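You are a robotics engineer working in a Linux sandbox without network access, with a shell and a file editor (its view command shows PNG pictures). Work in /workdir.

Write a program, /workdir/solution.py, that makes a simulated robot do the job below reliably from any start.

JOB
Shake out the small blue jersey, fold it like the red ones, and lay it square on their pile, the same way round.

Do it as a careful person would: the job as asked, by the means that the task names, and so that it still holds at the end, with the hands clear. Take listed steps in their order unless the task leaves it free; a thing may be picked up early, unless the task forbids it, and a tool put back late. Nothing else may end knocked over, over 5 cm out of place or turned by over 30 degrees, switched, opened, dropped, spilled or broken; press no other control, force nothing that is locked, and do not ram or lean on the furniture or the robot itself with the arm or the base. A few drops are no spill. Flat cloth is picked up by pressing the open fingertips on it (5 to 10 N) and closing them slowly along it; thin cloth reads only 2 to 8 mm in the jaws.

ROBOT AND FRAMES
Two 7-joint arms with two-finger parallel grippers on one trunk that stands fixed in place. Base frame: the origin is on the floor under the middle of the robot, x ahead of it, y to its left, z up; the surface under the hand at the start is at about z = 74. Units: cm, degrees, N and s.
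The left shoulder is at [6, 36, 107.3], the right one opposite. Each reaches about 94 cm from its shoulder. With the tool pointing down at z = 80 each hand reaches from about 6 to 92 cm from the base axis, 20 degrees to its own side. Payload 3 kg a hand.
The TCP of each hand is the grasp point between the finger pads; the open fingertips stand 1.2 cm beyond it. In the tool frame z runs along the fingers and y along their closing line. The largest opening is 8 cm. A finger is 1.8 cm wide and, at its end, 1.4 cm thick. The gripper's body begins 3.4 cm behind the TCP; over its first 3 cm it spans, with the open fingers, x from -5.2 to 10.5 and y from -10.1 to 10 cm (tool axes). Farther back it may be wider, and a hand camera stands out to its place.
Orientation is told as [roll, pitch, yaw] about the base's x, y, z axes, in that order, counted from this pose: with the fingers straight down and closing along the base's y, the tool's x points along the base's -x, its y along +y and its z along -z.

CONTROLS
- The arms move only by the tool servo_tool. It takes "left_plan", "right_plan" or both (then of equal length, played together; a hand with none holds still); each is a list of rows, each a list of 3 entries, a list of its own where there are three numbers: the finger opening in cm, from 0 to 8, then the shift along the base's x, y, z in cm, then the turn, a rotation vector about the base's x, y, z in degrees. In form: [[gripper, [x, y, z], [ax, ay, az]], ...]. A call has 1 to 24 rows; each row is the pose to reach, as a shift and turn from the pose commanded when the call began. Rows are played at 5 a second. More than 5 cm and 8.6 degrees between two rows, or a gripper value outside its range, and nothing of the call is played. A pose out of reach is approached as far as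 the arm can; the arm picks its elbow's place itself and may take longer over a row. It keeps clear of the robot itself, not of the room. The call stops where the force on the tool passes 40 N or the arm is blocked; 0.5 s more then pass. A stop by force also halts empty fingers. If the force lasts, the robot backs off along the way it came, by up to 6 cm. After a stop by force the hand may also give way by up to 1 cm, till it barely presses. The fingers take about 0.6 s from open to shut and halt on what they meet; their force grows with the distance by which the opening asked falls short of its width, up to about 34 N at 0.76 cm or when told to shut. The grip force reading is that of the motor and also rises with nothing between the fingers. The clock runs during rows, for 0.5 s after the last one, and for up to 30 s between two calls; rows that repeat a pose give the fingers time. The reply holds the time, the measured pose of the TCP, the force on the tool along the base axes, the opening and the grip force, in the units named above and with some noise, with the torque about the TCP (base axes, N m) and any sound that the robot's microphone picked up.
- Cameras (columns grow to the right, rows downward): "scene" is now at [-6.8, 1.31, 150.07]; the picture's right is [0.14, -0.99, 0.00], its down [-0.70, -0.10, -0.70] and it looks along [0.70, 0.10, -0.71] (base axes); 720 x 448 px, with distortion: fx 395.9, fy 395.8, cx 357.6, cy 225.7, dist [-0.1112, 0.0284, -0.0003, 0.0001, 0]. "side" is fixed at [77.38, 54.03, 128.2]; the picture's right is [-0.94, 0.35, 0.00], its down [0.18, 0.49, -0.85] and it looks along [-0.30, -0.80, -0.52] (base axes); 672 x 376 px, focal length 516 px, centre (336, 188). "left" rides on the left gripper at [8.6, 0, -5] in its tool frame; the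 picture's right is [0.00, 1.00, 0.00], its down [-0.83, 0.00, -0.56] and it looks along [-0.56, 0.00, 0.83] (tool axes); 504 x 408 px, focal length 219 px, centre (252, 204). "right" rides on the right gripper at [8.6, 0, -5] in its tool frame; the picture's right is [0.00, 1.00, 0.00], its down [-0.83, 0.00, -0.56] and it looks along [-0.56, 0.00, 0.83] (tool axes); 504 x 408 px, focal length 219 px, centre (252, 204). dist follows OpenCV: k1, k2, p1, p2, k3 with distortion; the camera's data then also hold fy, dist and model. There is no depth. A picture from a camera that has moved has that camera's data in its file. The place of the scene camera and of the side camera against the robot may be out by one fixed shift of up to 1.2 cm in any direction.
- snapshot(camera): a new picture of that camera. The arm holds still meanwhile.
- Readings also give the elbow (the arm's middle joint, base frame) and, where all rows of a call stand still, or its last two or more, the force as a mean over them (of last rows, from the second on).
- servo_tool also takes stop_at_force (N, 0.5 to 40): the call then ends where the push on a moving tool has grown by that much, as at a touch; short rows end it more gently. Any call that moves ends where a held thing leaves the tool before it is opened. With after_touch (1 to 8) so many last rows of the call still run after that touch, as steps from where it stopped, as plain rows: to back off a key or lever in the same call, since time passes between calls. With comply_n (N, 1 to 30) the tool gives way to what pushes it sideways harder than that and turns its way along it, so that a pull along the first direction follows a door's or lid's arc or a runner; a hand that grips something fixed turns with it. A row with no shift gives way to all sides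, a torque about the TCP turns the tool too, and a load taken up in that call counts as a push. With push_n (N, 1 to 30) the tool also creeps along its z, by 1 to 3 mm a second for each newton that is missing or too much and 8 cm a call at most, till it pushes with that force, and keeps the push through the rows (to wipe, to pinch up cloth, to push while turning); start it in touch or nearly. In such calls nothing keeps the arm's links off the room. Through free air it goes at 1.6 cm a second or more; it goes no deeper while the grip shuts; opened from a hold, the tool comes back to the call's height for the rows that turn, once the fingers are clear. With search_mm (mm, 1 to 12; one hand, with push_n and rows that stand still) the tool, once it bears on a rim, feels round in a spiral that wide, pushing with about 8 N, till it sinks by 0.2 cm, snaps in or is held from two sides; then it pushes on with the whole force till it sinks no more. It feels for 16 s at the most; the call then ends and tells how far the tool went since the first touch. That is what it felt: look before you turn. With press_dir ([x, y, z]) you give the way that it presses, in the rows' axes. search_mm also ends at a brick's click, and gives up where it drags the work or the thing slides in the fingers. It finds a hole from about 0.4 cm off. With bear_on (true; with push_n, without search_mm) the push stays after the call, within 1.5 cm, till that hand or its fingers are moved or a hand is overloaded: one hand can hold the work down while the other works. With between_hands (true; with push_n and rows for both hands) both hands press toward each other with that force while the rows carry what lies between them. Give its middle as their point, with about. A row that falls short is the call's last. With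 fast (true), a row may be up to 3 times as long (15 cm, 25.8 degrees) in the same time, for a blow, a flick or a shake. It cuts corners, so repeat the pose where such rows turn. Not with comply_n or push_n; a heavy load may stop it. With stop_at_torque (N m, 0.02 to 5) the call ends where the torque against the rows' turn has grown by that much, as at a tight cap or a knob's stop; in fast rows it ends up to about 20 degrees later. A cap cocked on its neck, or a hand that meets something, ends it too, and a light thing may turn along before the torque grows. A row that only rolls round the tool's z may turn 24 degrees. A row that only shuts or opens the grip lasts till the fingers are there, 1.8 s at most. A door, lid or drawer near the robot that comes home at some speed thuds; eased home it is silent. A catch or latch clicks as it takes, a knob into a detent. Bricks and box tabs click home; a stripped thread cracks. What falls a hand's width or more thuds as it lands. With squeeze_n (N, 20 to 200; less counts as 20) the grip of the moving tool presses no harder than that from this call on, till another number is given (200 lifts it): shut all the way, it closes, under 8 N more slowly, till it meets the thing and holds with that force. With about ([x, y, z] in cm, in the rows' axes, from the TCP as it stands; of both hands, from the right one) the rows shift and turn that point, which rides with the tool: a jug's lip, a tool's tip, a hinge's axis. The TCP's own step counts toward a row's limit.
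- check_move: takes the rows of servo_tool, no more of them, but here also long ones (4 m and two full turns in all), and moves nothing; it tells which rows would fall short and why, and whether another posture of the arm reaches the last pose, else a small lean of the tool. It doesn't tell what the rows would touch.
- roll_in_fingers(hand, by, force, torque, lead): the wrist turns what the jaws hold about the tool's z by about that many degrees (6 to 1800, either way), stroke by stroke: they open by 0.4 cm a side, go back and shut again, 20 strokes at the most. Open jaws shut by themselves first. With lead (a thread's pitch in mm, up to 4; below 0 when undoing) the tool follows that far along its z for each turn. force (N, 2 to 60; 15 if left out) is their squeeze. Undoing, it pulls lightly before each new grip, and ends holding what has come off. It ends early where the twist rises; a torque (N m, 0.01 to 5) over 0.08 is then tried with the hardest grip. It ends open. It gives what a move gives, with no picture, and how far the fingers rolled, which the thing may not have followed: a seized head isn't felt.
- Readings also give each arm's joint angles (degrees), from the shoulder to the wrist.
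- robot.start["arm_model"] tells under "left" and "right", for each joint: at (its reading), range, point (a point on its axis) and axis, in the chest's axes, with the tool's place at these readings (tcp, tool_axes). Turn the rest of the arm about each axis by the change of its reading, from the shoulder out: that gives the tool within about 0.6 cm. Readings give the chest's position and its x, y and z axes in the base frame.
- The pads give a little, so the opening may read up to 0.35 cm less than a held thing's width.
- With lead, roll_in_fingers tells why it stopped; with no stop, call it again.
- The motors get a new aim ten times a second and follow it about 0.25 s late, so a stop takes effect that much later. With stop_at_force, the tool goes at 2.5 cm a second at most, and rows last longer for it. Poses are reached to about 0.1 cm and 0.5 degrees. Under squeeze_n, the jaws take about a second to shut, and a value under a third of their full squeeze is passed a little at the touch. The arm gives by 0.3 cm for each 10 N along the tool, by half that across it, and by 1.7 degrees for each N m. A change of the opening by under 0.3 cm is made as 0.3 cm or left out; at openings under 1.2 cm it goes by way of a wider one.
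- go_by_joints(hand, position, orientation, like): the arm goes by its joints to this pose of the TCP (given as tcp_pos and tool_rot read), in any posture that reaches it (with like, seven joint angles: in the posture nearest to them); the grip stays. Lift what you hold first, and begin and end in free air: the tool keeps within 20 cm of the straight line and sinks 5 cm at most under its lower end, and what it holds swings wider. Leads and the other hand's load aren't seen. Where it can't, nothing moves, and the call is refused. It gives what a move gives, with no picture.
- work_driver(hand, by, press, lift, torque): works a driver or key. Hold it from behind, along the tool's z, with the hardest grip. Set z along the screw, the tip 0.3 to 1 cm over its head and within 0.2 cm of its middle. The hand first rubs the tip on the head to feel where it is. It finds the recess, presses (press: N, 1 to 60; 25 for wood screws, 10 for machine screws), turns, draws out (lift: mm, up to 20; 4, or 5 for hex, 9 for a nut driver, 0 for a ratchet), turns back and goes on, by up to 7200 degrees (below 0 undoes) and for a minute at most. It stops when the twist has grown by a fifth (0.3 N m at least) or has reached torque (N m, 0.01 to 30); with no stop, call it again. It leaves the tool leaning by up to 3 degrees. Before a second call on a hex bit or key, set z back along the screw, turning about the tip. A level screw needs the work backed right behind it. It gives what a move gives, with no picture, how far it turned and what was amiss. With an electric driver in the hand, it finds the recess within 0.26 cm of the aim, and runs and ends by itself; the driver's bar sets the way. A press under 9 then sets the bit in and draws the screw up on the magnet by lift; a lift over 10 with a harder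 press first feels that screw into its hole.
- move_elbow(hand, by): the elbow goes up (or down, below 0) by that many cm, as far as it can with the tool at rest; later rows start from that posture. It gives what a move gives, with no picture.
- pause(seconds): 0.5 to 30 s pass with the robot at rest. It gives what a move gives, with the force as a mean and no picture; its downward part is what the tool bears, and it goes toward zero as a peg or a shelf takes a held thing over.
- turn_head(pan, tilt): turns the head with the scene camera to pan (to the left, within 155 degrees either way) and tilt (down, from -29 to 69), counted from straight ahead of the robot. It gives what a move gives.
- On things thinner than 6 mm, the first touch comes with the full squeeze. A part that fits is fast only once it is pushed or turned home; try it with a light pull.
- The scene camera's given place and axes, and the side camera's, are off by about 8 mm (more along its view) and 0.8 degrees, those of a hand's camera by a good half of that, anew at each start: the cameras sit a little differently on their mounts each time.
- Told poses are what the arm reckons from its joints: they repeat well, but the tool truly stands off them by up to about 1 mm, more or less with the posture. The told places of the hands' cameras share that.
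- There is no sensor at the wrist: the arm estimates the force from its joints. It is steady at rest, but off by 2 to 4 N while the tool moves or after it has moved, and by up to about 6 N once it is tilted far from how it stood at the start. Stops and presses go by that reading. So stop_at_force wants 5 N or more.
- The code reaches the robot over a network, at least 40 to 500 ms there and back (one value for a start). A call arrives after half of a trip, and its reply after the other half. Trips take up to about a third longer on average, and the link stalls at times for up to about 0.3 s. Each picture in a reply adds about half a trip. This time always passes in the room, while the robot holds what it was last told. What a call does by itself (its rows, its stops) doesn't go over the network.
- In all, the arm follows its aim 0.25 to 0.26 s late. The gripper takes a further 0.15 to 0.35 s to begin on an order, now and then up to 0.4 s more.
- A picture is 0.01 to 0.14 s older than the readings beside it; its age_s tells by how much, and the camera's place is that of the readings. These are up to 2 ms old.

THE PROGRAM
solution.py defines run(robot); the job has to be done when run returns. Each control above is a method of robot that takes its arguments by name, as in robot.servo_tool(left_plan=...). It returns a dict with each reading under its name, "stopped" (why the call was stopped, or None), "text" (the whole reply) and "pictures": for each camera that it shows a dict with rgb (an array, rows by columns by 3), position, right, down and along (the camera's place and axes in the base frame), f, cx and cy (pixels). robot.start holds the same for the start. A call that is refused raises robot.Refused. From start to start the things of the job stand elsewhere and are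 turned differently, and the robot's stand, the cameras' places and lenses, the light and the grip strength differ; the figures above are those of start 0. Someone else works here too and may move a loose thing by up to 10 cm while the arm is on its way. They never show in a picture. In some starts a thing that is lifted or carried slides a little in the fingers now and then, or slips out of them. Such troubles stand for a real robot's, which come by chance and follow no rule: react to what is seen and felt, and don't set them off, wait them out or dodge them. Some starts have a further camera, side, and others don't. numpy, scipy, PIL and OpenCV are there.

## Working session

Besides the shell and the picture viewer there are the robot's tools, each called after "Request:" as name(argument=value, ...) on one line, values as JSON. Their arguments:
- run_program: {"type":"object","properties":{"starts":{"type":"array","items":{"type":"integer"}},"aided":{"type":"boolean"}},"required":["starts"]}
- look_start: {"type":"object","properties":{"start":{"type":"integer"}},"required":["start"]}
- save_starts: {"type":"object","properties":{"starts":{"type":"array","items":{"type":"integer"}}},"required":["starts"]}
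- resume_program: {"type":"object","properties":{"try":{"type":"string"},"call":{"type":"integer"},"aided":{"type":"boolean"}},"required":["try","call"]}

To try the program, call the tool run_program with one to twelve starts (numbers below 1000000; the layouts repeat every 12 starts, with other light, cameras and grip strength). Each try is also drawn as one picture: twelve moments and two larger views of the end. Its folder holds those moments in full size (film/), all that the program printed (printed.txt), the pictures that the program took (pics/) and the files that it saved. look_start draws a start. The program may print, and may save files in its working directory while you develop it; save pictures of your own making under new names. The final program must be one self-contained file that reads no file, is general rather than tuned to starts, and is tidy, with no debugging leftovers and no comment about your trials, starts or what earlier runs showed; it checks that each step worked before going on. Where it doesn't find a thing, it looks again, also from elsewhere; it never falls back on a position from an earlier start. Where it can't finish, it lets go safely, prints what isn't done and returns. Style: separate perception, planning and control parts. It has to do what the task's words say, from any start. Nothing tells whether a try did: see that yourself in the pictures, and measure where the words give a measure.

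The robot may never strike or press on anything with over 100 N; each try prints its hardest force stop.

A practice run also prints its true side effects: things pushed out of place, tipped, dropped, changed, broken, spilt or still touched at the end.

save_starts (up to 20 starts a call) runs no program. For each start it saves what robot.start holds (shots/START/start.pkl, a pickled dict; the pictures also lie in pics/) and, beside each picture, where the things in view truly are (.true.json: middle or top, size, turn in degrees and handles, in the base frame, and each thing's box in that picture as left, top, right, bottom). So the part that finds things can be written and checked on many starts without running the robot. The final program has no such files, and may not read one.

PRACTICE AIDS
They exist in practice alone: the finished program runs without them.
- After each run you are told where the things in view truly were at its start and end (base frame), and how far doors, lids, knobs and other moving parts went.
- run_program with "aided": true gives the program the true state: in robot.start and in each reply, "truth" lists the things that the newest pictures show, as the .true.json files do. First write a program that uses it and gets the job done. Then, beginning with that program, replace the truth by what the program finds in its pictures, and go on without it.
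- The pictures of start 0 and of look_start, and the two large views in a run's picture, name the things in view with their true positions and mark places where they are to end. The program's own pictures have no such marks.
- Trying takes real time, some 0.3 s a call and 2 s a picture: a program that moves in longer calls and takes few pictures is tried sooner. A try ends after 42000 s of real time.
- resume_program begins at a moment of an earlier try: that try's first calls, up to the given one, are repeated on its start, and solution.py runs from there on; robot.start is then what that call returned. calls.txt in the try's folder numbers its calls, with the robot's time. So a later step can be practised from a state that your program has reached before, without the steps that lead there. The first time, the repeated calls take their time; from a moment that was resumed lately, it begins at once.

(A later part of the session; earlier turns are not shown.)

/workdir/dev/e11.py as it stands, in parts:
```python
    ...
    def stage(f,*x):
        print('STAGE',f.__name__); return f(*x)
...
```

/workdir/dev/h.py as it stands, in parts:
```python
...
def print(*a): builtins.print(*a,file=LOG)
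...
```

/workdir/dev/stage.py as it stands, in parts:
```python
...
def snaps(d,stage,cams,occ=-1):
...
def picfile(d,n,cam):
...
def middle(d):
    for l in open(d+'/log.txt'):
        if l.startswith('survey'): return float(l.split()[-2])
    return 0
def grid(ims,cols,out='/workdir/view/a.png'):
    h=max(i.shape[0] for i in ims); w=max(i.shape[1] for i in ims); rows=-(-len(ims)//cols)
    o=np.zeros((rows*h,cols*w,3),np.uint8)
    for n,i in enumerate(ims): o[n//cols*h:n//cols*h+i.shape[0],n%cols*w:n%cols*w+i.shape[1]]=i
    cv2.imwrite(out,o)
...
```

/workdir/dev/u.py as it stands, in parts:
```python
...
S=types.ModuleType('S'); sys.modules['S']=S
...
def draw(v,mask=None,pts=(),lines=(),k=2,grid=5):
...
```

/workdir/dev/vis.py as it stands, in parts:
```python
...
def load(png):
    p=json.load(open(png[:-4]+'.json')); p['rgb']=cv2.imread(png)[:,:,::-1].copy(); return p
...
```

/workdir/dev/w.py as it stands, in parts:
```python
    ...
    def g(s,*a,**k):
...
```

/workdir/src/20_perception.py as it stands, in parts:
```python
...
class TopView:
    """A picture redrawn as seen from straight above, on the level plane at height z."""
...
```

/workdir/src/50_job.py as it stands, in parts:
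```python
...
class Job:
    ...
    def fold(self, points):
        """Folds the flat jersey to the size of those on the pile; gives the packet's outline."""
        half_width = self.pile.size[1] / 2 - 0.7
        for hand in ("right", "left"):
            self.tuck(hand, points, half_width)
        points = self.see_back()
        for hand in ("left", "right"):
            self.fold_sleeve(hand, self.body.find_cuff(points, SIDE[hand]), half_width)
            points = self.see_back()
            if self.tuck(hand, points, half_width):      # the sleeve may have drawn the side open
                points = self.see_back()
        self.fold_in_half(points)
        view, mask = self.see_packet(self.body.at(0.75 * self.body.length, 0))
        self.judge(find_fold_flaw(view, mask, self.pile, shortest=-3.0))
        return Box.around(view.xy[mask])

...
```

View /workdir/view/a.png

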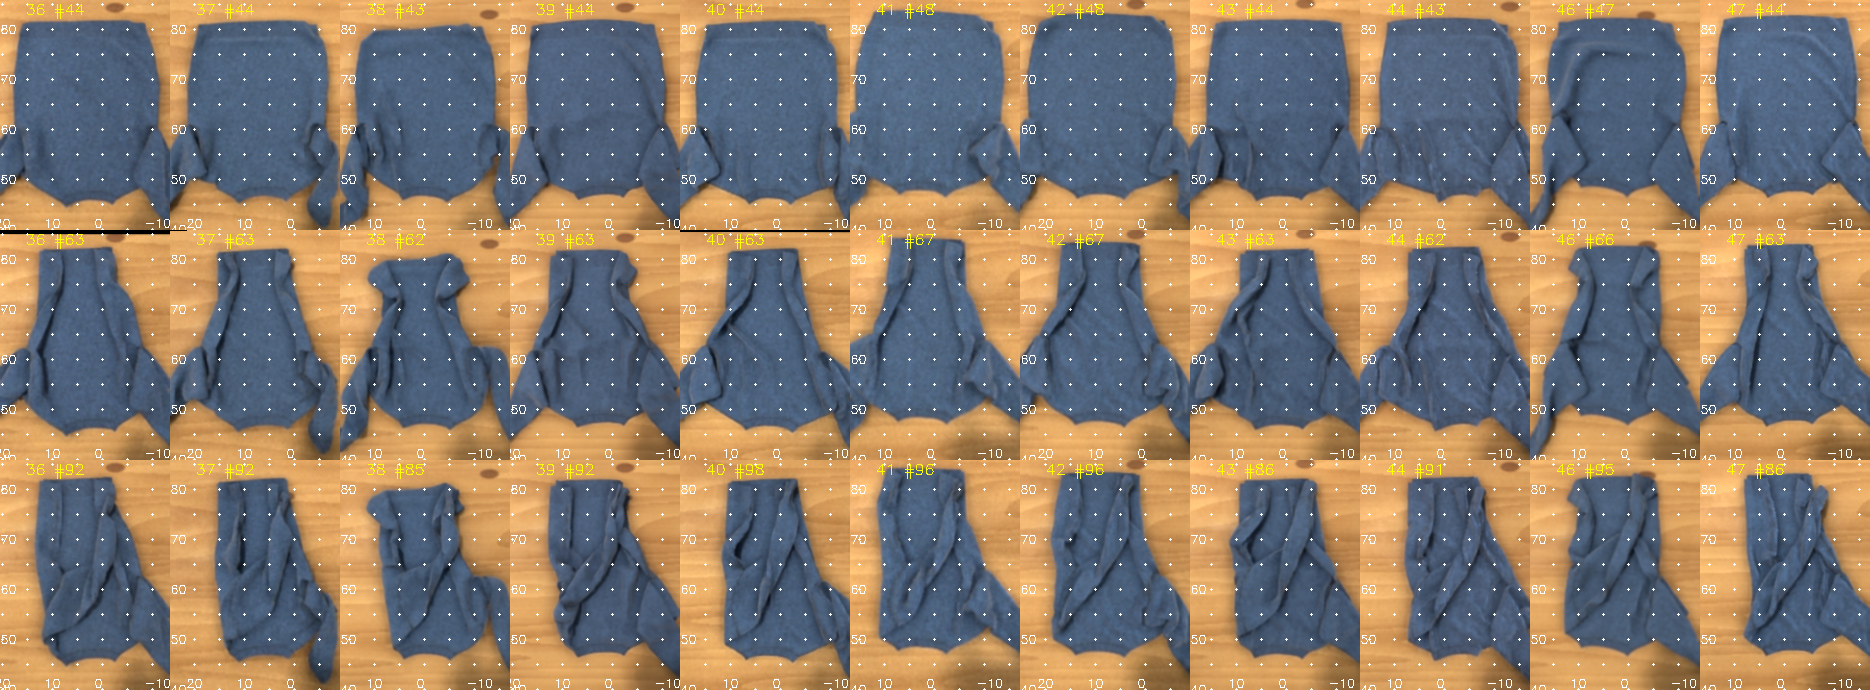

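View /workdir/view/b.png

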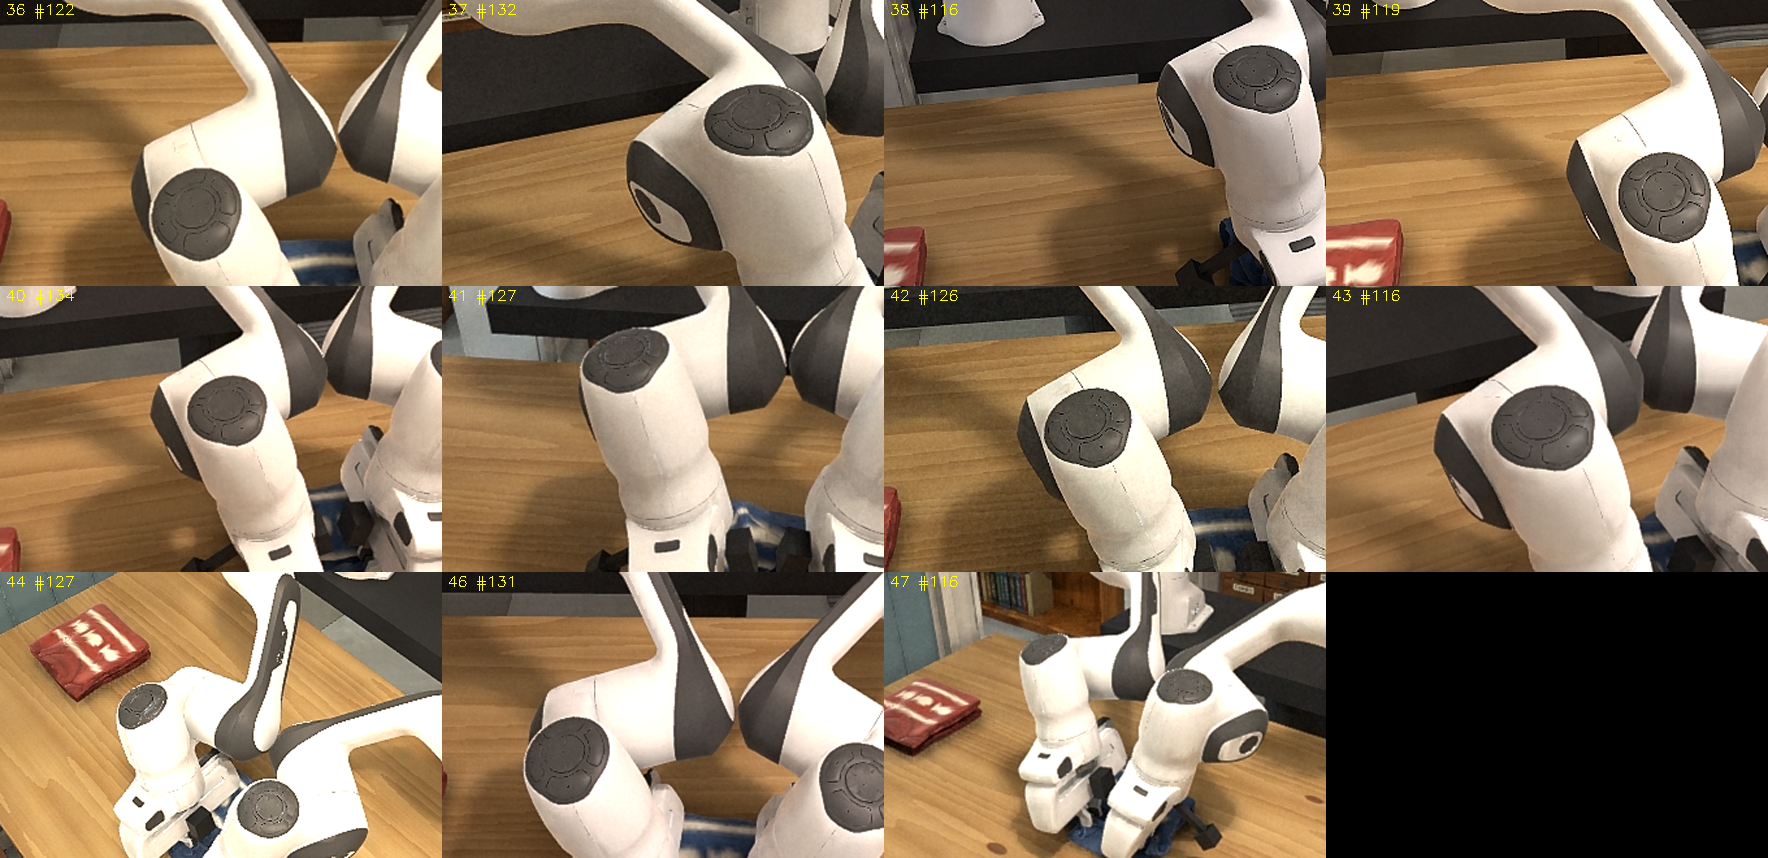

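```bash
cd /workdir; for k in 36 37 38 39 40 41 42 43 44 46 47; do echo == $k; awk '/STAGE fold_in_half/,/STAGE see_packet/' keep/021/$k/log.txt | grep "^  #.* t=" | tail -3 | sed 's/ r=[0-9]*//; s/ E\[[^]]*\]//g; s/  */ /g' | cut -c1-260; done
```

```text
== 36
 #120 t=178.8 n=2 L [47.8 7.7 75.7] [ 0. -13. -85.] F[0. 2.1 5.5] w0.48 g3.7 J[ 9. 32. 21. 138. -1. 4. -58.] R [48.9 -1.6 75.7] [ -0. -13. 95.] F[-1.8 0. 6.7] w0.31 g3.8 J[ 25. 34. 13. 128. 20. 12. -78.] 
 #121 t=183.8 n=18 L [77. 10.2 77.2] [ -0. -13. -85.] F[-0.8 1.3 3. ] w0.2 g22.7 J[ -4. 64. 30. 74. -20. 45. -61.] R [77.8 0.7 77.1] [ -2. -14. 95.] F[-0.8 0.3 2.6] w0.27 g3.1 J[ 22. 72. 6. 50. 8. 52. -77.] 
 #123 t=186.5 n=7 L [82. 10.5 84.3] [ -0. -13. -85.] F[-1.1 0.4 0.2] w2.52 g0.0 J[ 0. 67. 30. 54. -18. 60. -64.] R [82.9 1. 84.4] [-19. -20. 98.] F[-1.8 -0.8 1.2] w2.48 g0.0 J[ 19. 65. 9. 58. 10. 34. -81.] 
== 37
 #130 t=214.1 n=2 L [49.3 11.2 75.8] [ 0. -13. -85.] F[ 0. -0.2 5.2] w0.25 g8.7 J[ 4. 31. 22. 139. 3. 6. -66.] 
 #131 t=218.2 n=17 L [75.4 13.4 76.8] [ -0. -13. -85.] F[0.3 1.5 5. ] w0.28 g9.2 J[ -3. 58. 24. 83. -12. 39. -67.] R [77. 4. 76.9] [ -4. -15. 95.] F[ 0.3 -1.3 2.7] w0.23 g24.7 J[ 21. 73. 12. 50. 1. 49. -71.] 
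 #133 t=221.1 n=8 L [80.2 13.7 84.3] [ -0. -13. -85.] F[0.7 1.4 0.6] w1.25 g0.0 J[ -2. 58. 25. 68. -10. 53. -68.] R [81.8 4.3 84.3] [-22. -22. 99.] F[ 1.7 -0.4 -0.1] w1.32 g0.1 J[ 18. 66. 15. 60. 2. 28. -75.] 
== 38
 #114 t=211.2 n=2 R [49.7 -5.5 75.9] [ -0. -13. 94.] F[1.5 2.7 6.1] w0.18 g9.2 J[ 18. 32. 16. 132. 17. 11. -79.] 
 #115 t=215.1 n=15 L [73.8 5.5 77.5] [ 0. -13. -86.] F[0.3 0.4 0.7] w0.31 g8.3 J[ 2. 60. 27. 80. -17. 40. -58.] R [73.6 -4.1 77.2] [ 0. -13. 94.] F[-0.9 1.5 0.9] w0.18 g9.5 J[ 18. 57. 8. 77. 8. 43. -78.] 
 #117 t=218.7 n=7 L [78.8 5.9 84.5] [ 0. -13. -86.] F[-1.5 1.7 -0.3] w1.41 g0.1 J[ 0. 63. 33. 64. -21. 54. -59.] R [78.7 -3.8 84.5] [ -0. -13. 94.] F[-0.5 2.1 0.7] w1.36 g0.0 J[ 17. 61. 7. 58. 7. 58. -77.] 
== 39
 #117 t=215.7 n=2 L [49.6 7.4 75.8] [ 0. -13. -84.] F[-1.4 -0.4 6. ] w0.47 g4.2 J[ 5. 34. 23. 135. -11. 6. -50.] R [50.1 -2.2 75.8] [ -0. -13. 96.] F[-0.3 -2. 3.7] w0.39 g4.6 J[ 25. 34. 12. 127. 20. 14. -81.] 
 #118 t=220.0 n=17 L [75.8 10.1 77.3] [ 0. -13. -84.] F[-1.7 -2.1 2.1] w0.27 g33.0 J[ -3. 60. 28. 79. -17. 41. -60.] R [76.9 0.6 77.3] [ -0. -13. 96.] F[-1.2 -1. 0.2] w0.23 g32.5 J[ 23. 70. 4. 51. 10. 55. -78.] 
 #120 t=223.5 n=7 L [80.8 10.6 84.3] [ -0. -13. -84.] F[-0.7 -1.2 2.2] w2.46 g0.1 J[ -1. 63. 30. 62. -17. 55. -62.] R [81.9 1.1 84.3] [-16. -18. 99.] F[-2.1 -1.2 -1.6] w2.54 g0.1 J[ 21. 65. 7. 56. 11. 40. -81.] 
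== 40
 #132 t=226.0 n=2 L [49.1 6.7 75.7] [ 1. -13. -87.] F[-2.1 -0.2 5.4] w0.26 g20.6 J[ 5. 34. 23. 135. -13. 6. -51.] R [48.6 -2.9 75.6] [ -0. -13. 93.] F[-0.2 -0.1 4.3] w0.42 g2.6 J[ 22. 33. 15. 131. 17. 10. -76.] 
 #133 t=230.2 n=17 L [75.6 8.1 76.8] [ 0. -13. -87.] F[-2.3 -0.3 2.3] w0.26 g21.2 J[ -1. 62. 28. 76. -18. 42. -62.] R [76.2 -1.4 76.8] [ 0. -13. 93.] F[ 0. -1.8 2.4] w0.22 g20.6 J[ 20. 66. 7. 61. 8. 49. -76.] 
 #135 t=233.6 n=8 L [80.5 8.5 84.2] [ -0. -13. -87.] F[-1. 0. 1.] w1.25 g0.1 J[ 2. 64. 29. 59. -16. 57. -64.] R [81.1 -1.2 84.2] [ -9. -16. 94.] F[-0.4 -0.6 -0.8] w1.34 g0.1 J[ 18. 64. 8. 57. 8. 46. -77.] 
== 41
 #125 t=203.3 n=2 L [51.7 7.1 75.8] [ 0. -13. -88.] F[ 0.1 -1.2 5.9] w0.22 g44.0 J[ -0. 37. 26. 130. -19. 11. -49.] 
 #126 t=208.4 n=18 L [78.2 8.2 77.3] [ -0. -13. -88.] F[-1.9 -1. 1.2] w0.22 g44.0 J[ -2. 68. 32. 66. -22. 49. -63.] R [79.6 -1.2 77.5] [ -4. -15. 93.] F[-0.7 0.8 1.2] w0.19 g44.2 J[ 22. 72. 3. 50. 12. 51. -77.] 
 #128 t=211.6 n=7 L [83.5 8.4 84.4] [ 6. -16. -89.] F[-0.3 -0.4 -0.8] w1.42 g0.1 J[ 0. 68. 33. 55. -21. 52. -66.] R [84.7 -1. 84.5] [-22. -21. 97.] F[-0.9 -0.9 -1.9] w1.39 g0.1 J[ 19. 66. 7. 57. 14. 30. -83.] 
== 42
 #124 t=206.0 n=2 L [50.1 13.4 75.7] [ 0. -13. -90.] F[ 0.5 -0.1 5.9] w0.34 g13.1 J[ -3. 32. 25. 138. -5. 8. -67.] R [49.7 3.8 75.8] [ 0. -13. 90.] F[1.8 0.1 4.7] w0.21 g35.1 J[ 34. 37. 9. 121. 18. 15. -67.] 
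 #125 t=210.1 n=17 L [77.3 13.6 77.3] [ -0. -13. -90.] F[-1.4 -0.1 2.7] w0.34 g13.2 J[ -6. 62. 29. 75. -17. 45. -69.] R [77.4 4. 77.3] [ -4. -15. 91.] F[0.2 0.9 2.8] w0.21 g35.2 J[ 25. 72. 5. 51. 10. 47. -70.] 
 #127 t=217.5 n=7 L [82.4 13.7 84.4] [ 0. -13. -90.] F[-0.1 -0.1 0.2] w2.45 g0.1 J[ -2. 65. 29. 56. -15. 59. -72.] R [82.4 4.1 84.3] [-21. -23. 95.] F[ 1.8 0. -0.4] w2.51 g0.0 J[ 23. 66. 6. 58. 14. 29. -77.] 
== 43
 #114 t=171.5 n=2 L [49.5 5.9 75.8] [ 1. -13. -90.] F[0.2 1.5 5.2] w0.21 g39.1 J[ 5. 35. 24. 133. -13. 8. -52.] R [49.3 -3.8 75.7] [ -0. -13. 90.] F[ 2.4 -1.5 4.5] w0.26 g39.1 J[ 25. 33. 12. 130. 25. 10. -79.] 
 #115 t=175.8 n=18 L [77. 5.8 76.8] [ -0. -13. -90.] F[-0.2 -1.7 3.4] w0.21 g38.9 J[ -3. 70. 38. 65. -29. 50. -59.] R [77.1 -3.8 76.8] [ 0. -13. 90.] F[-0.7 0.9 1.1] w0.26 g39.4 J[ 21. 65. 2. 62. 14. 49. -77.] 
 #117 t=183.9 n=8 L [82.2 6. 84.2] [ 6. -16. -91.] F[-0.3 0. -1. ] w1.33 g0.0 J[ -1. 70. 38. 56. -27. 53. -63.] R [82.1 -3.7 84.3] [ -8. -16. 91.] F[ 0.1 0.5 -0.4] w1.35 g0.0 J[ 19. 64. 3. 56. 13. 48. -77.] 
== 44
 #125 t=198.6 n=2 L [48.9 2.7 75.6] [ 0. -13. -86.] F[-0.1 -0.8 3.7] w0.22 g24.7 J[ 10. 36. 23. 131. -15. 8. -44.] R [49.6 -6.9 75.8] [ -0. -13. 94.] F[-0.7 0.2 4.5] w0.35 g3.1 J[ 23. 32. 11. 132. 28. 12. -88.] 
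 #126 t=202.9 n=17 L [76.4 4.6 77.3] [ 0. -13. -86.] F[-1.4 -0.5 2.2] w0.22 g24.7 J[ 2. 66. 30. 69. -21. 46. -58.] R [77.3 -5. 77.3] [ 0. -13. 93.] F[-1.2 -0.3 -0.5] w0.22 g24.5 J[ 20. 64. 2. 63. 14. 50. -81.] 
 #128 t=205.8 n=7 L [81.4 4.9 84.5] [ 4. -14. -87.] F[-1. 0.1 2.6] w1.43 g0.1 J[ 3. 68. 33. 55. -22. 54. -60.] R [82.3 -4.7 84.4] [ -8. -16. 95.] F[-1.3 -1.2 -1.1] w1.43 g0.0 J[ 19. 63. 2. 56. 14. 49. -82.] 
== 46
 #129 t=187.0 n=2 L [51.5 8.6 75.6] [ 0. -13. -96.] F[ 0.8 -0.3 4.7] w0.45 g5.6 J[ -8. 38. 31. 131. -26. 13. -54.] R [49.7 -0.9 75.5] [ -0. -13. 84.] F[0.5 1.5 4.5] w0.21 g37.0 J[ 36. 34. 4. 126. 34. 12. -77.] 
 #130 t=190.9 n=17 L [77.7 5.9 76.8] [ -0. -13. -96.] F[-1.4 1.1 3.2] w0.49 g6.7 J[ -6. 76. 47. 60. -40. 56. -63.] R [76.6 -3.7 76.8] [ 0. -13. 84.] F[-0.5 0.8 2.2] w0.21 g36.7 J[ 26. 63. -5. 66. 22. 47. -75.] 
 #132 t=193.6 n=8 L [82.6 5.4 84.3] [ 9. -16. -97.] F[0. 1.5 0.2] w1.29 g0.1 J[ -4. 74. 48. 55. -38. 53. -66.] R [81.6 -4.3 84.3] [ -5. -16. 85.] F[ 0.2 0.1 -0.9] w1.29 g0.1 J[ 23. 63. -4. 57. 21. 50. -74.] 
== 47
 #114 t=193.8 n=2 L [49.8 3.8 75.6] [ 0. -13. -86.] F[1. 1.2 4.7] w0.31 g10.6 J[ 6. 37. 24. 130. -19. 9. -43.] R [50.1 -5.7 75.6] [ -0. -13. 94.] F[0.5 1.1 4.5] w0.28 g6.1 J[ 25. 32. 10. 130. 28. 12. -88.] 
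 #115 t=198.1 n=17 L [77.3 5.6 77.3] [ 0. -13. -86.] F[-0.6 -0.3 0.8] w0.31 g11.1 J[ 0. 68. 32. 66. -24. 48. -58.] R [78. -3.9 77.2] [ 0. -13. 94.] F[ 0.8 0.8 -0.6] w0.28 g5.2 J[ 21. 67. 1. 58. 15. 52. -81.] 
 #117 t=201.2 n=7 L [82.3 5.8 84.5] [ 6. -15. -87.] F[0.3 1.5 0.2] w1.43 g0.0 J[ 2. 68. 33. 56. -22. 52. -61.] R [83. -3.6 84.5] [-12. -17. 96.] F[-2.3 1.8 -0.1] w1.36 g0.0 J[ 20. 64. 3. 57. 15. 44. -83.] 
```

```bash
cd /workdir; cat > /tmp/a.py <<'E'
exec(open('/workdir/dev/stage.py').read())
ks=[36,37,38,39,40,41,42,43,44,46,47]
ims=[]
for k in ks:
    d=f'/workdir/keep/021/{k}'; s=snaps(d,'see_back',('right','left'))[0]
    v=S.TopView(load(picfile(d,*s)),74.5,(51,middle(d)),(7,11)); v.rgb*=1.2
    L=open(d+'/log.txt').read(); L=L[L.index('STAGE fold_in_half'):]; L=L[:L.index('STAGE see_packet')]
    pts=[];lines=[];txt='';prev={}
    for l in L.split('\n'):
        for m in re.finditer(r'([LR]) \[([^\]]*)\] \[([^\]]*)\] F\[([^\]]*)\] w([\d.]+) g([\d.]+)',l):
            h=m[1]; p=np.array(m[2].split(),float); w=float(m[5]); F=np.array(m[4].split(),float)
            if h in prev and prev[h][0]>2 and w<1.6 and p[2]<77:
                txt+=f' {h}{w:.2f}/{p[2]:.1f}/{F[2]:.0f}'; o=prev[h][0]/2
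                for sg in(1,-1):
                    c=p[:2]+(sg*(o+.7),0); q=[c+(a*.7,b*.9) for a,b in((1,1),(1,-1),(-1,-1),(-1,1))]; lines+=[(q[i],q[(i+1)%4]) for i in range(4)]
            prev[h]=(w,p)
    im=draw(v,lines=lines,k=4); cv2.putText(im,f'{k}',(25,14),0,0.5,(0,255,255),1); ims.append(im); print(k,txt)
    tr=re.findall(r"blue jersey.*?'neck': \[([^\]]*)\]",open(d+'/log.txt').read().split('STAGE fold_in_half')[0]); print('   neck',tr[-1] if tr else None)
grid(ims,4)
E
python3 /tmp/a.py
```

```text
36  L0.48/75.7/6 R0.31/75.7/7
   neck 46.1, 1.7, 74.2
37  L0.00/75.8/5 R0.23/75.6/8 L0.25/75.8/5
   neck 47.2, 5.9, 74.6
38  L0.31/75.8/6 R0.13/75.7/6 R0.18/75.9/6
   neck 47.4, -0.3, 74.2
39  L0.47/75.8/6 R0.39/75.8/4
   neck 46.6, 1.8, 74.2
40  L0.26/75.7/5 R0.42/75.6/4
   neck 47.0, 2.0, 74.2
41  L0.00/75.8/4 R0.20/75.6/4 L0.22/75.8/6
   neck 48.0, 1.8, 74.2
42  L0.34/75.7/6 R0.21/75.8/5
   neck 46.9, 8.7, 74.2
43  L0.21/75.8/5 R0.26/75.7/4
   neck 46.1, 1.9, 74.2
44  L0.22/75.6/4 R0.35/75.8/4
   neck 46.7, -2.7, 74.2
46  L0.45/75.6/5 R0.21/75.5/4
   neck 49.1, 4.9, 74.2
47  L0.31/75.6/5 R0.28/75.6/4
   neck 47.0, -1.0, 74.2
```

View /workdir/view/a.png

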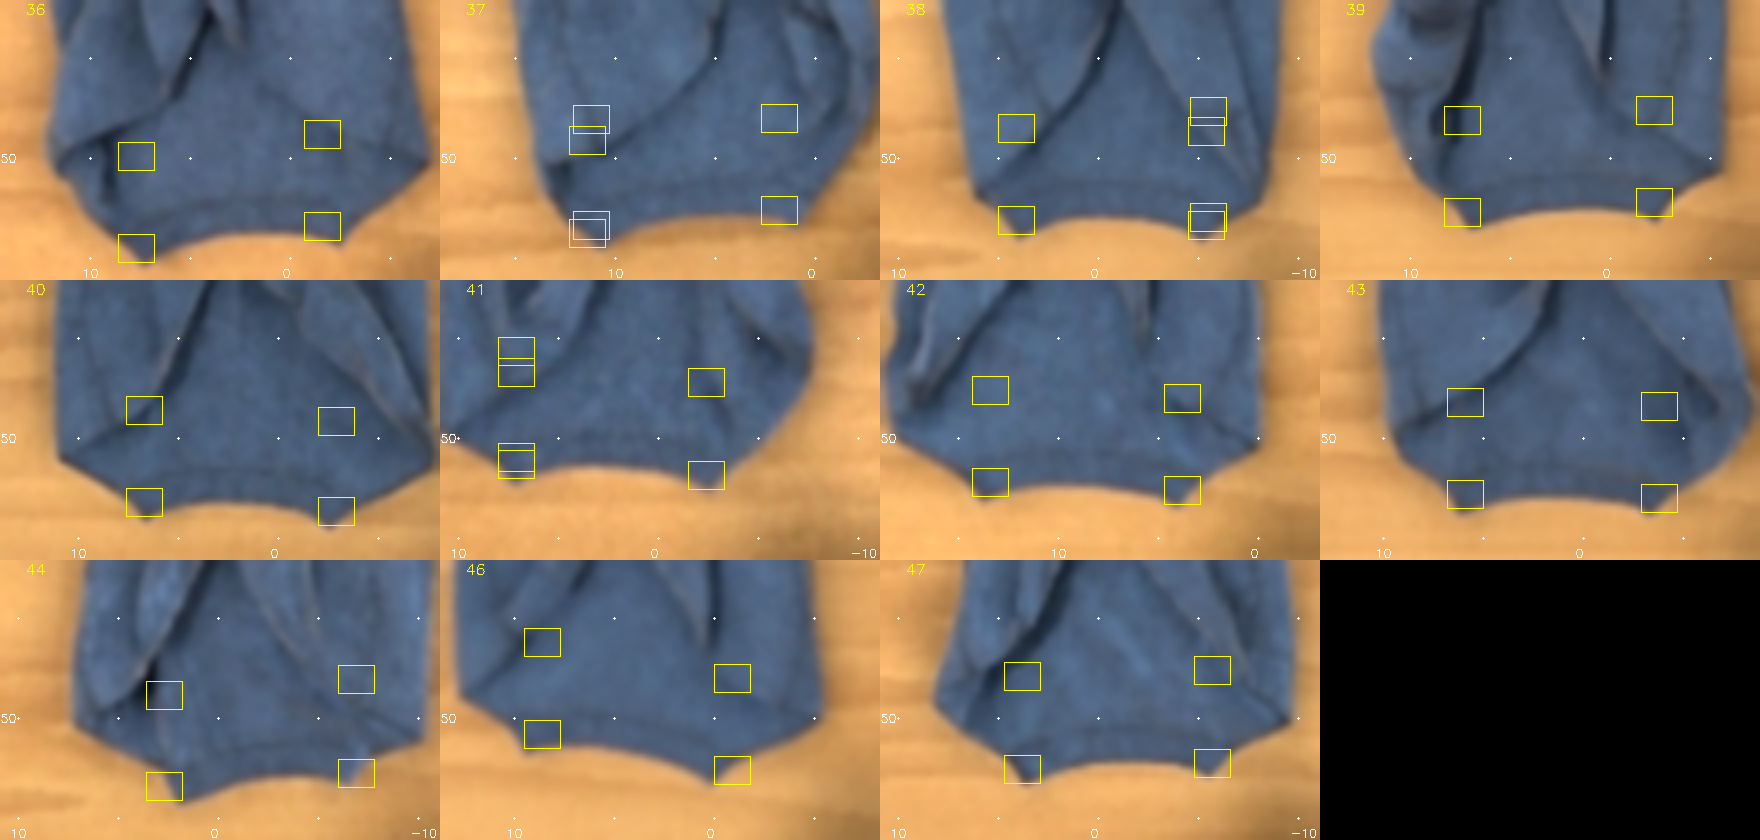

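```bash
cd /workdir; for k in 36 37 38 39 40 41 42 43 44 46 47; do echo -n "$k: "; grep "blue jersey" keep/021/$k/log.txt | grep -o "'lies_open[a-z_]*': [0-9.]*" | awk '{print $2}' | uniq | tr '\n' ' '; echo; done; echo; for k in 36 37 38 39 40 42 43 44 46 47; do grep "blue jersey" keep/021/$k/log.txt | tail -1 | cut -c19-330; done; awk '/STAGE see_packet/{n++} n==2' keep/021/40/log.txt | sed 's/ r=[0-9]*//; s/ J\[[^]]*\] E\[[^]]*\]//g; s/  */ /g' | cut -c1-220 | head -40
```

```text
36: 0.2 0.16 0.63 0.79 0.71 0.66 0.67 0.69 0.57 0.56 0.55 0.54 0.59 0.46 0.45 0.44 0.43 0.21 0.2 0.22 
37: 0.2 0.13 0.6 0.75 0.67 0.59 0.6 0.63 0.5 0.48 0.52 0.43 0.41 0.4 0.2 0.21 0.19 0.21 
38: 0.2 0.11 0.57 0.73 0.64 0.57 0.58 0.63 0.51 0.5 0.48 0.51 0.43 0.42 0.4 0.41 0.22 0.24 
39: 0.2 0.11 0.6 0.77 0.69 0.63 0.64 0.66 0.55 0.54 0.53 0.51 0.56 0.44 0.41 0.4 0.2 0.21 0.2 0.21 0.22 
40: 0.2 0.11 0.64 0.78 0.71 0.63 0.65 0.55 0.54 0.53 0.52 0.51 0.55 0.44 0.45 0.44 0.45 0.44 0.42 0.21 0.22 0.21 0.23 
41: 0.2 0.12 0.59 0.8 0.71 0.64 0.65 0.67 0.6 0.59 0.57 0.56 0.55 0.58 0.45 0.42 0.2 0.21 0.15 0.16 
42: 0.2 0.12 0.61 0.8 0.72 0.65 0.71 0.58 0.57 0.56 0.54 0.59 0.46 0.44 0.42 0.43 0.21 0.19 0.22 
43: 0.2 0.12 0.63 0.77 0.7 0.63 0.64 0.66 0.54 0.53 0.52 0.51 0.56 0.44 0.42 0.41 0.2 0.21 0.2 0.22 
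44: 0.2 0.14 0.62 0.75 0.69 0.63 0.66 0.54 0.53 0.52 0.5 0.51 0.56 0.44 0.43 0.42 0.41 0.21 0.22 0.2 0.22 
46: 0.19 0.12 0.61 0.7 0.63 0.57 0.65 0.54 0.53 0.52 0.51 0.56 0.46 0.45 0.46 0.45 0.44 0.43 0.42 0.22 0.23 0.21 0.23 
47: 0.19 0.12 0.59 0.78 0.69 0.61 0.64 0.53 0.52 0.5 0.51 0.55 0.44 0.43 0.41 0.4 0.2 0.21 0.19 0.21 

 {'centre': [66.4, -39.6, 80.7], 'corners': [[76.7, -46.1, 79.7], [76.6, -32.2, 80.1], [59.5, -31.2, 81.3], [60.0, -48.6, 80.4]], 'top_z': 83.6, 'own_corners': [[71.9, -44.1, 81.4], [73.6, -34.2, 80.0], [65.9, -45.1, 80.6], [71.4, -35.5, 80.8]], 'lies_open': 0.22, 'neck': [75.5, -39.4, 79.7]}
 {'centre': [61.3, -34.2, 80.7], 'corners': [[71.4, -26.9, 79.5], [55.0, -24.6, 81.1], [55.1, -42.9, 81.3], [71.4, -40.5, 79.9]], 'top_z': 84.2, 'own_corners': [[67.1, -40.6, 80.9], [68.2, -29.4, 80.5], [59.3, -43.2, 80.5], [65.6, -32.6, 79.9]], 'lies_open': 0.21, 'neck': [70.0, -34.8, 79.7]}
 {'centre': [66.5, -51.3, 80.5], 'corners': [[76.9, -57.9, 80.3], [76.2, -41.7, 79.3], [60.0, -41.9, 79.8], [61.0, -59.7, 81.3]], 'top_z': 83.6, 'own_corners': [[72.5, -59.7, 76.6], [71.7, -47.3, 80.4], [68.9, -55.1, 81.0], [66.4, -49.7, 80.4]], 'lies_open': 0.24, 'neck': [73.4, -49.1, 80.0]}
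 {'centre': [68.0, -39.7, 80.7], 'corners': [[77.8, -46.0, 79.8], [77.2, -32.2, 79.4], [60.4, -31.5, 80.4], [61.8, -48.7, 80.4]], 'top_z': 83.6, 'own_corners': [[76.3, -46.5, 81.1], [77.1, -33.8, 80.3], [72.7, -42.4, 80.1], [68.2, -34.1, 80.0]], 'lies_open': 0.22, 'neck': [76.2, -38.1, 80.2]}
 {'centre': [71.9, -40.4, 80.5], 'corners': [[82.1, -47.1, 78.2], [82.1, -33.6, 77.7], [64.9, -31.4, 80.5], [64.9, -49.7, 81.4]], 'top_z': 83.4, 'own_corners': [[81.3, -46.7, 79.8], [78.8, -37.2, 81.0], [71.9, -48.2, 80.1], [74.8, -37.0, 81.3]], 'lies_open': 0.23, 'neck': [79.7, -39.9, 80.0]}
 {'centre': [65.2, -34.2, 80.7], 'corners': [[74.4, -42.6, 79.9], [75.1, -27.9, 79.3], [59.3, -24.3, 81.0], [58.1, -43.0, 81.0]], 'top_z': 83.8, 'own_corners': [[73.8, -38.2, 80.8], [72.7, -28.0, 80.1], [69.0, -37.0, 80.8], [67.1, -28.8, 80.8]], 'lies_open': 0.22, 'neck': [74.3, -33.8, 79.8]}
 {'centre': [67.2, -41.4, 80.7], 'corners': [[75.5, -49.1, 79.9], [75.4, -33.5, 80.4], [60.2, -32.0, 81.3], [61.1, -50.9, 81.9]], 'top_z': 83.5, 'own_corners': [[75.1, -48.2, 79.5], [73.4, -35.8, 80.4], [67.6, -49.7, 80.3], [70.7, -38.0, 81.7]], 'lies_open': 0.22, 'neck': [77.4, -41.2, 79.7]}
 {'centre': [67.2, -50.1, 80.7], 'corners': [[77.5, -56.5, 79.4], [77.2, -42.8, 79.3], [60.7, -40.4, 80.1], [60.6, -59.3, 81.2]], 'top_z': 83.6, 'own_corners': [[75.5, -56.0, 80.8], [74.2, -44.7, 80.4], [68.6, -52.5, 79.7], [70.2, -45.3, 81.3]], 'lies_open': 0.22, 'neck': [75.5, -50.0, 79.7]}
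 {'centre': [66.4, -39.4, 80.6], 'corners': [[78.1, -45.5, 79.3], [76.5, -30.8, 79.9], [59.4, -31.3, 82.0], [59.8, -48.9, 80.5]], 'top_z': 83.7, 'own_corners': [[77.3, -42.4, 80.5], [73.0, -35.0, 80.9], [69.3, -44.2, 80.5], [66.1, -38.1, 80.5]], 'lies_open': 0.23, 'neck': [73.1, -40.0, 79.9]}
 {'centre': [72.5, -50.9, 80.7], 'corners': [[82.9, -44.4, 79.9], [65.9, -42.1, 81.4], [65.1, -58.2, 81.0], [79.4, -59.3, 80.7]], 'top_z': 83.6, 'own_corners': [[77.9, -60.2, 79.4], [80.2, -46.6, 80.7], [75.3, -55.5, 81.1], [76.7, -46.7, 80.9]], 'lies_open': 0.21, 'neck': [82.0, -50.3, 80.2]}
STAGE see_packet [76.5 2.9] 
 #161 t=303.9 n=5 L [ 52. 39. 106.] [ 0. -0. -90.] F[-1.4 0.8 0.3] w1.25 g0.1 R [ 70.2 2.9 100.3] [ 0. 20. 180.] F[-1. 0. -0.3] w8.0 g0.0 
 #162 snap right
 blue jersey {'centre': [75.3, 2.9, 75.8], 'corners': [[86.3, -3.2, 74.3], [85.3, 10.5, 74.3], [68.4, 12.0, 75.7], [69.3, -7.2, 77.0]], 'top_z': 79.0, 'own_corners': [[84.6, -2.4, 75.2], [81.5, 6.7, 75.9], [75.4, -4.1, 7
 red jersey {'centre': [48.0, 2.1, 77.8], 'yaw': -88.0, 'tilt': 0, 'foot_top_z': [76.6, 79.1]}
 red jersey {'centre': [47.9, 1.9, 75.3], 'yaw': -90.0, 'tilt': 0, 'foot_top_z': [73.9, 76.7]}
 -> see_packet ['<view>', '<(400, 500)>']
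 see_packet [76.5 2.9] [17.5 19.1] 2.5 fill 0.88 jut 1.3 print 81 [ 9.7 16.6] [-3. -0.2] 0 over 
 #163 t=306.6 n=6 L [68.1 8.8 86.9] [ 12. -10. -89.] F[-1.2 1.1 0.9] w4.45 g0.1 R [68.7 -3.8 87. ] [-12. -10. 93.] F[-1.2 -2.9 0.3] w4.51 g0.1 
 #164 t=308.1 n=2 L [68.1 8.9 79.8] [ 12. -10. -88.] F[-0.3 -1.8 0.5] w4.45 g0.1 R [68.5 -3.7 79.7] [-12. -10. 94.] F[-1. -0.7 -0.4] w4.51 g0.0 
 #165 t=310.9 n=9 L [68.1 8.9 76.2] [ 12. -10. -88.] F[-0.6 0.2 2.5] w4.48 g0.7 stopped in row 9 (left hand): the force on the tool changed by as much as was asked; the commanded pose now lies on the row's line, as far a
 #166 t=313.6 n=9 R [68.7 -3.7 76.2] [-12. -10. 93.] F[-0.6 -1.4 1.2] w4.51 g0.0 stopped in row 9 (right hand): the force on the tool changed by as much as was asked; the commanded pose now lies on the row's line, as far
 #167 t=316.0 n=5 L [69.6 8.8 76.1] [ 13. -10. -89.] F[-1.5 -2.5 5.4] w0.51 g20.9 R [70. -3.6 76.2] [-12. -10. 94.] F[-2.4 -0.8 6.1] w0.7 g21.0 
 #168 t=320.5 n=18 L [40.5 8.3 82.8] [ -0. -10. -88.] F[ 0.1 -0.2 1.9] w0.45 g20.2 R [40.7 -4.3 82.9] [ 0. -10. 91.] F[ 0.7 -0.6 0.6] w0.67 g21.0 
 #169 snap side
 blue jersey {'centre': [46.5, 2.0, 80.6], 'corners': [[56.8, -4.7, 78.2], [56.8, 8.8, 77.8], [40.1, 11.4, 81.7], [40.5, -7.3, 81.5]], 'top_z': 83.6, 'own_corners': [[55.9, -4.4, 79.8], [53.4, 5.5, 81.1], [46.3, -5.7, 80
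 red jersey {'centre': [46.0, 2.0, 77.8], 'yaw': -88.0, 'tilt': 0, 'foot_top_z': [76.6, 79.1]}
 red jersey {'centre': [47.9, 1.9, 75.3], 'yaw': -90.0, 'tilt': 0, 'foot_top_z': [73.9, 76.7]}
 #170 t=323.0 n=10 L [40.5 8.3 81.8] [ -0. -10. -88.] F[-0.4 -0.2 4.7] w0.45 g20.8 R [40.7 -4.3 81.8] [ 0. -10. 91.] F[-1.7 -0.7 0.9] w0.67 g20.7 stopped in row 6 (left hand): the force on the tool changed by as much as 
 #171 t=325.2 n=4 L [40.6 8.4 89.6] [ -0. -10. -88.] F[-0.4 -0.8 -0.1] w3.97 g0.0 R [40.7 -4.2 89.7] [ 0. -10. 91.] F[-0.3 -1. -0.4] w3.97 g0.0 
STAGE see_stack 
 #172 t=327.5 n=6 L [ 52. 39. 106.1] [ 0. 0. -90.] F[-1.2 1.4 1.7] w3.97 g0.0 R [ 41. 2.1 104.4] [ -0. 20. -180.] F[-1.8 -1.1 -0.4] w7.97 g0.0 
 #173 snap right
 blue jersey {'centre': [46.5, 1.9, 80.5], 'corners': [[56.7, -4.7, 78.2], [56.7, 8.8, 77.7], [40.1, 11.6, 80.4], [39.6, -7.5, 80.6]], 'top_z': 83.4, 'own_corners': [[55.9, -4.3, 79.8], [53.4, 5.2, 81.0], [46.5, -5.8, 80
 red jersey {'centre': [46.0, 2.0, 77.8], 'yaw': -88.0, 'tilt': 0, 'foot_top_z': [76.6, 79.1]}
 red jersey {'centre': [47.9, 1.9, 75.3], 'yaw': -90.0, 'tilt': 0, 'foot_top_z': [73.9, 76.7]}
 -> see_stack ['<view>', '<(400, 500)>']
 see_stack [47. 1.8] [17.2 19. ] -0.8 fill 0.92 jut 1.2 print 84 [ 9.8 15.8] [-2.8 0.4] 3 over [-0. 1. -0.7 0.3]
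JUDGE None
STAGE return_pile {'laden': True}
 #174 t=330.5 n=7 L [ 52. 47. 106.] [ -0. 0. -90.] F[-0.1 -0.5 -1. ] w3.97 g0.1 R [47.3 9.2 88.9] [-0. 25. 91.] F[-2.2 -1.5 0.9] w7.97 g0.0 
 #175 t=336.2 n=24 R [47.2 14.2 79.4] [-0. 25. 91.] F[-2.6 -0.9 1.5] w7.97 g0.1 
 #176 t=338.5 n=7 R [47.2 14.3 75.9] [ 0. 25. 91.] F[-1.2 -2.5 1.6] w7.97 g0.1 
 #177 t=344.1 n=24 R [ 66.9 -25. 75.9] [ 0. 25. 112.] F[-3.2 1.2 2.2] w7.97 g0.1 
 #178 t=345.8 n=4 R [ 71.7 -30.4 75.9] [-0. 25. 91.] F[-2. -0.7 0.8] w7.97 g0.1 
 #179 t=347.6 n=4 R [ 71.8 -28. 89. ] [ 0. 25. 91.] F[-1.1 -1. 1.7] w7.97 g0.0 
STAGE see_stack 
 #180 t=350.4 n=6 L [ 51.9 39. 106. ] [ -0. -0. -90.] F[-0.3 -0.4 1.1] w3.97 g0.0 R [ 65.5 -40.5 104.3] [ 0. 20. 180.] F[-1.6 -1.1 -0.7] w7.97 g0.1 
 #181 snap right
 blue jersey {'centre': [71.9, -40.4, 80.5], 'corners': [[82.1, -47.1, 78.2], [82.1, -33.6, 77.7], [64.9, -31.4, 80.5], [64.9, -49.7, 81.4]], 'top_z': 83.4, 'own_corners': [[81.3, -46.7, 79.8], [78.8, -37.2, 81.0], [71.9
```

```bash
cd /workdir; grep -o "lies_open[^,]*,\|\"[a-z_]*\":" shots/36/pics/000_scene.true.json | sort | uniq -c; python3 -c "
import json;print(json.load(open('/workdir/shots/36/pics/000_scene.true.json')))" | cut -c1-1500
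```

```text
      1 "axis":
      4 "box":
      4 "centre":
      1 "corners":
      2 "foot_top_z":
      1 "handles":
      1 "lies_open":
      1 "moves":
      4 "name":
      1 "neck":
      1 "now":
      1 "own_corners":
      1 "pivot":
      1 "shut_open":
      2 "size":
      1 "things":
      2 "tilt":
      1 "time_s":
      1 "top_z":
      2 "yaw":
{'time_s': 0.0, 'things': [{'name': 'small blue jersey', 'centre': [69.5, 1.0, 76.2], 'corners': [[79.5, -5.3, 74.4], [71.0, 12.8, 74.2], [61.1, 5.5, 74.6], [70.1, -8.2, 76.6]], 'top_z': 80.3, 'own_corners': [[63.6, -0.8, 74.2], [62.0, 4.6, 74.2], [71.2, 4.2, 75.4], [76.9, 1.1, 75.7]], 'lies_open': 0.2, 'neck': [68.2, 13.1, 74.2], 'box': [335, 208, 401, 248]}, {'name': 'folded red jersey', 'centre': [67.5, -40.6, 77.8], 'size': [18.4, 18.3, 2.6], 'yaw': -89.0, 'tilt': 0, 'foot_top_z': [76.6, 79.1], 'box': [469, 214, 535, 254]}, {'name': 'folded red jersey', 'centre': [67.0, -41.0, 75.3], 'size': [18.4, 18.3, 2.6], 'yaw': -91.0, 'tilt': 0, 'foot_top_z': [73.9, 76.7], 'box': [470, 220, 534, 261]}, {'name': 'hall light switch', 'centre': [55.0, -59.6, 110.9], 'handles': [[55.0, -59.2, 111.0]], 'moves': 'turns', 'axis': [1.0, 0.0, 0.0], 'pivot': [55.0, -61.4, 110.0], 'now': 50.0, 'shut_open': [0.0, 50.0], 'box': [630, 167, 636, 173]}]}
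```

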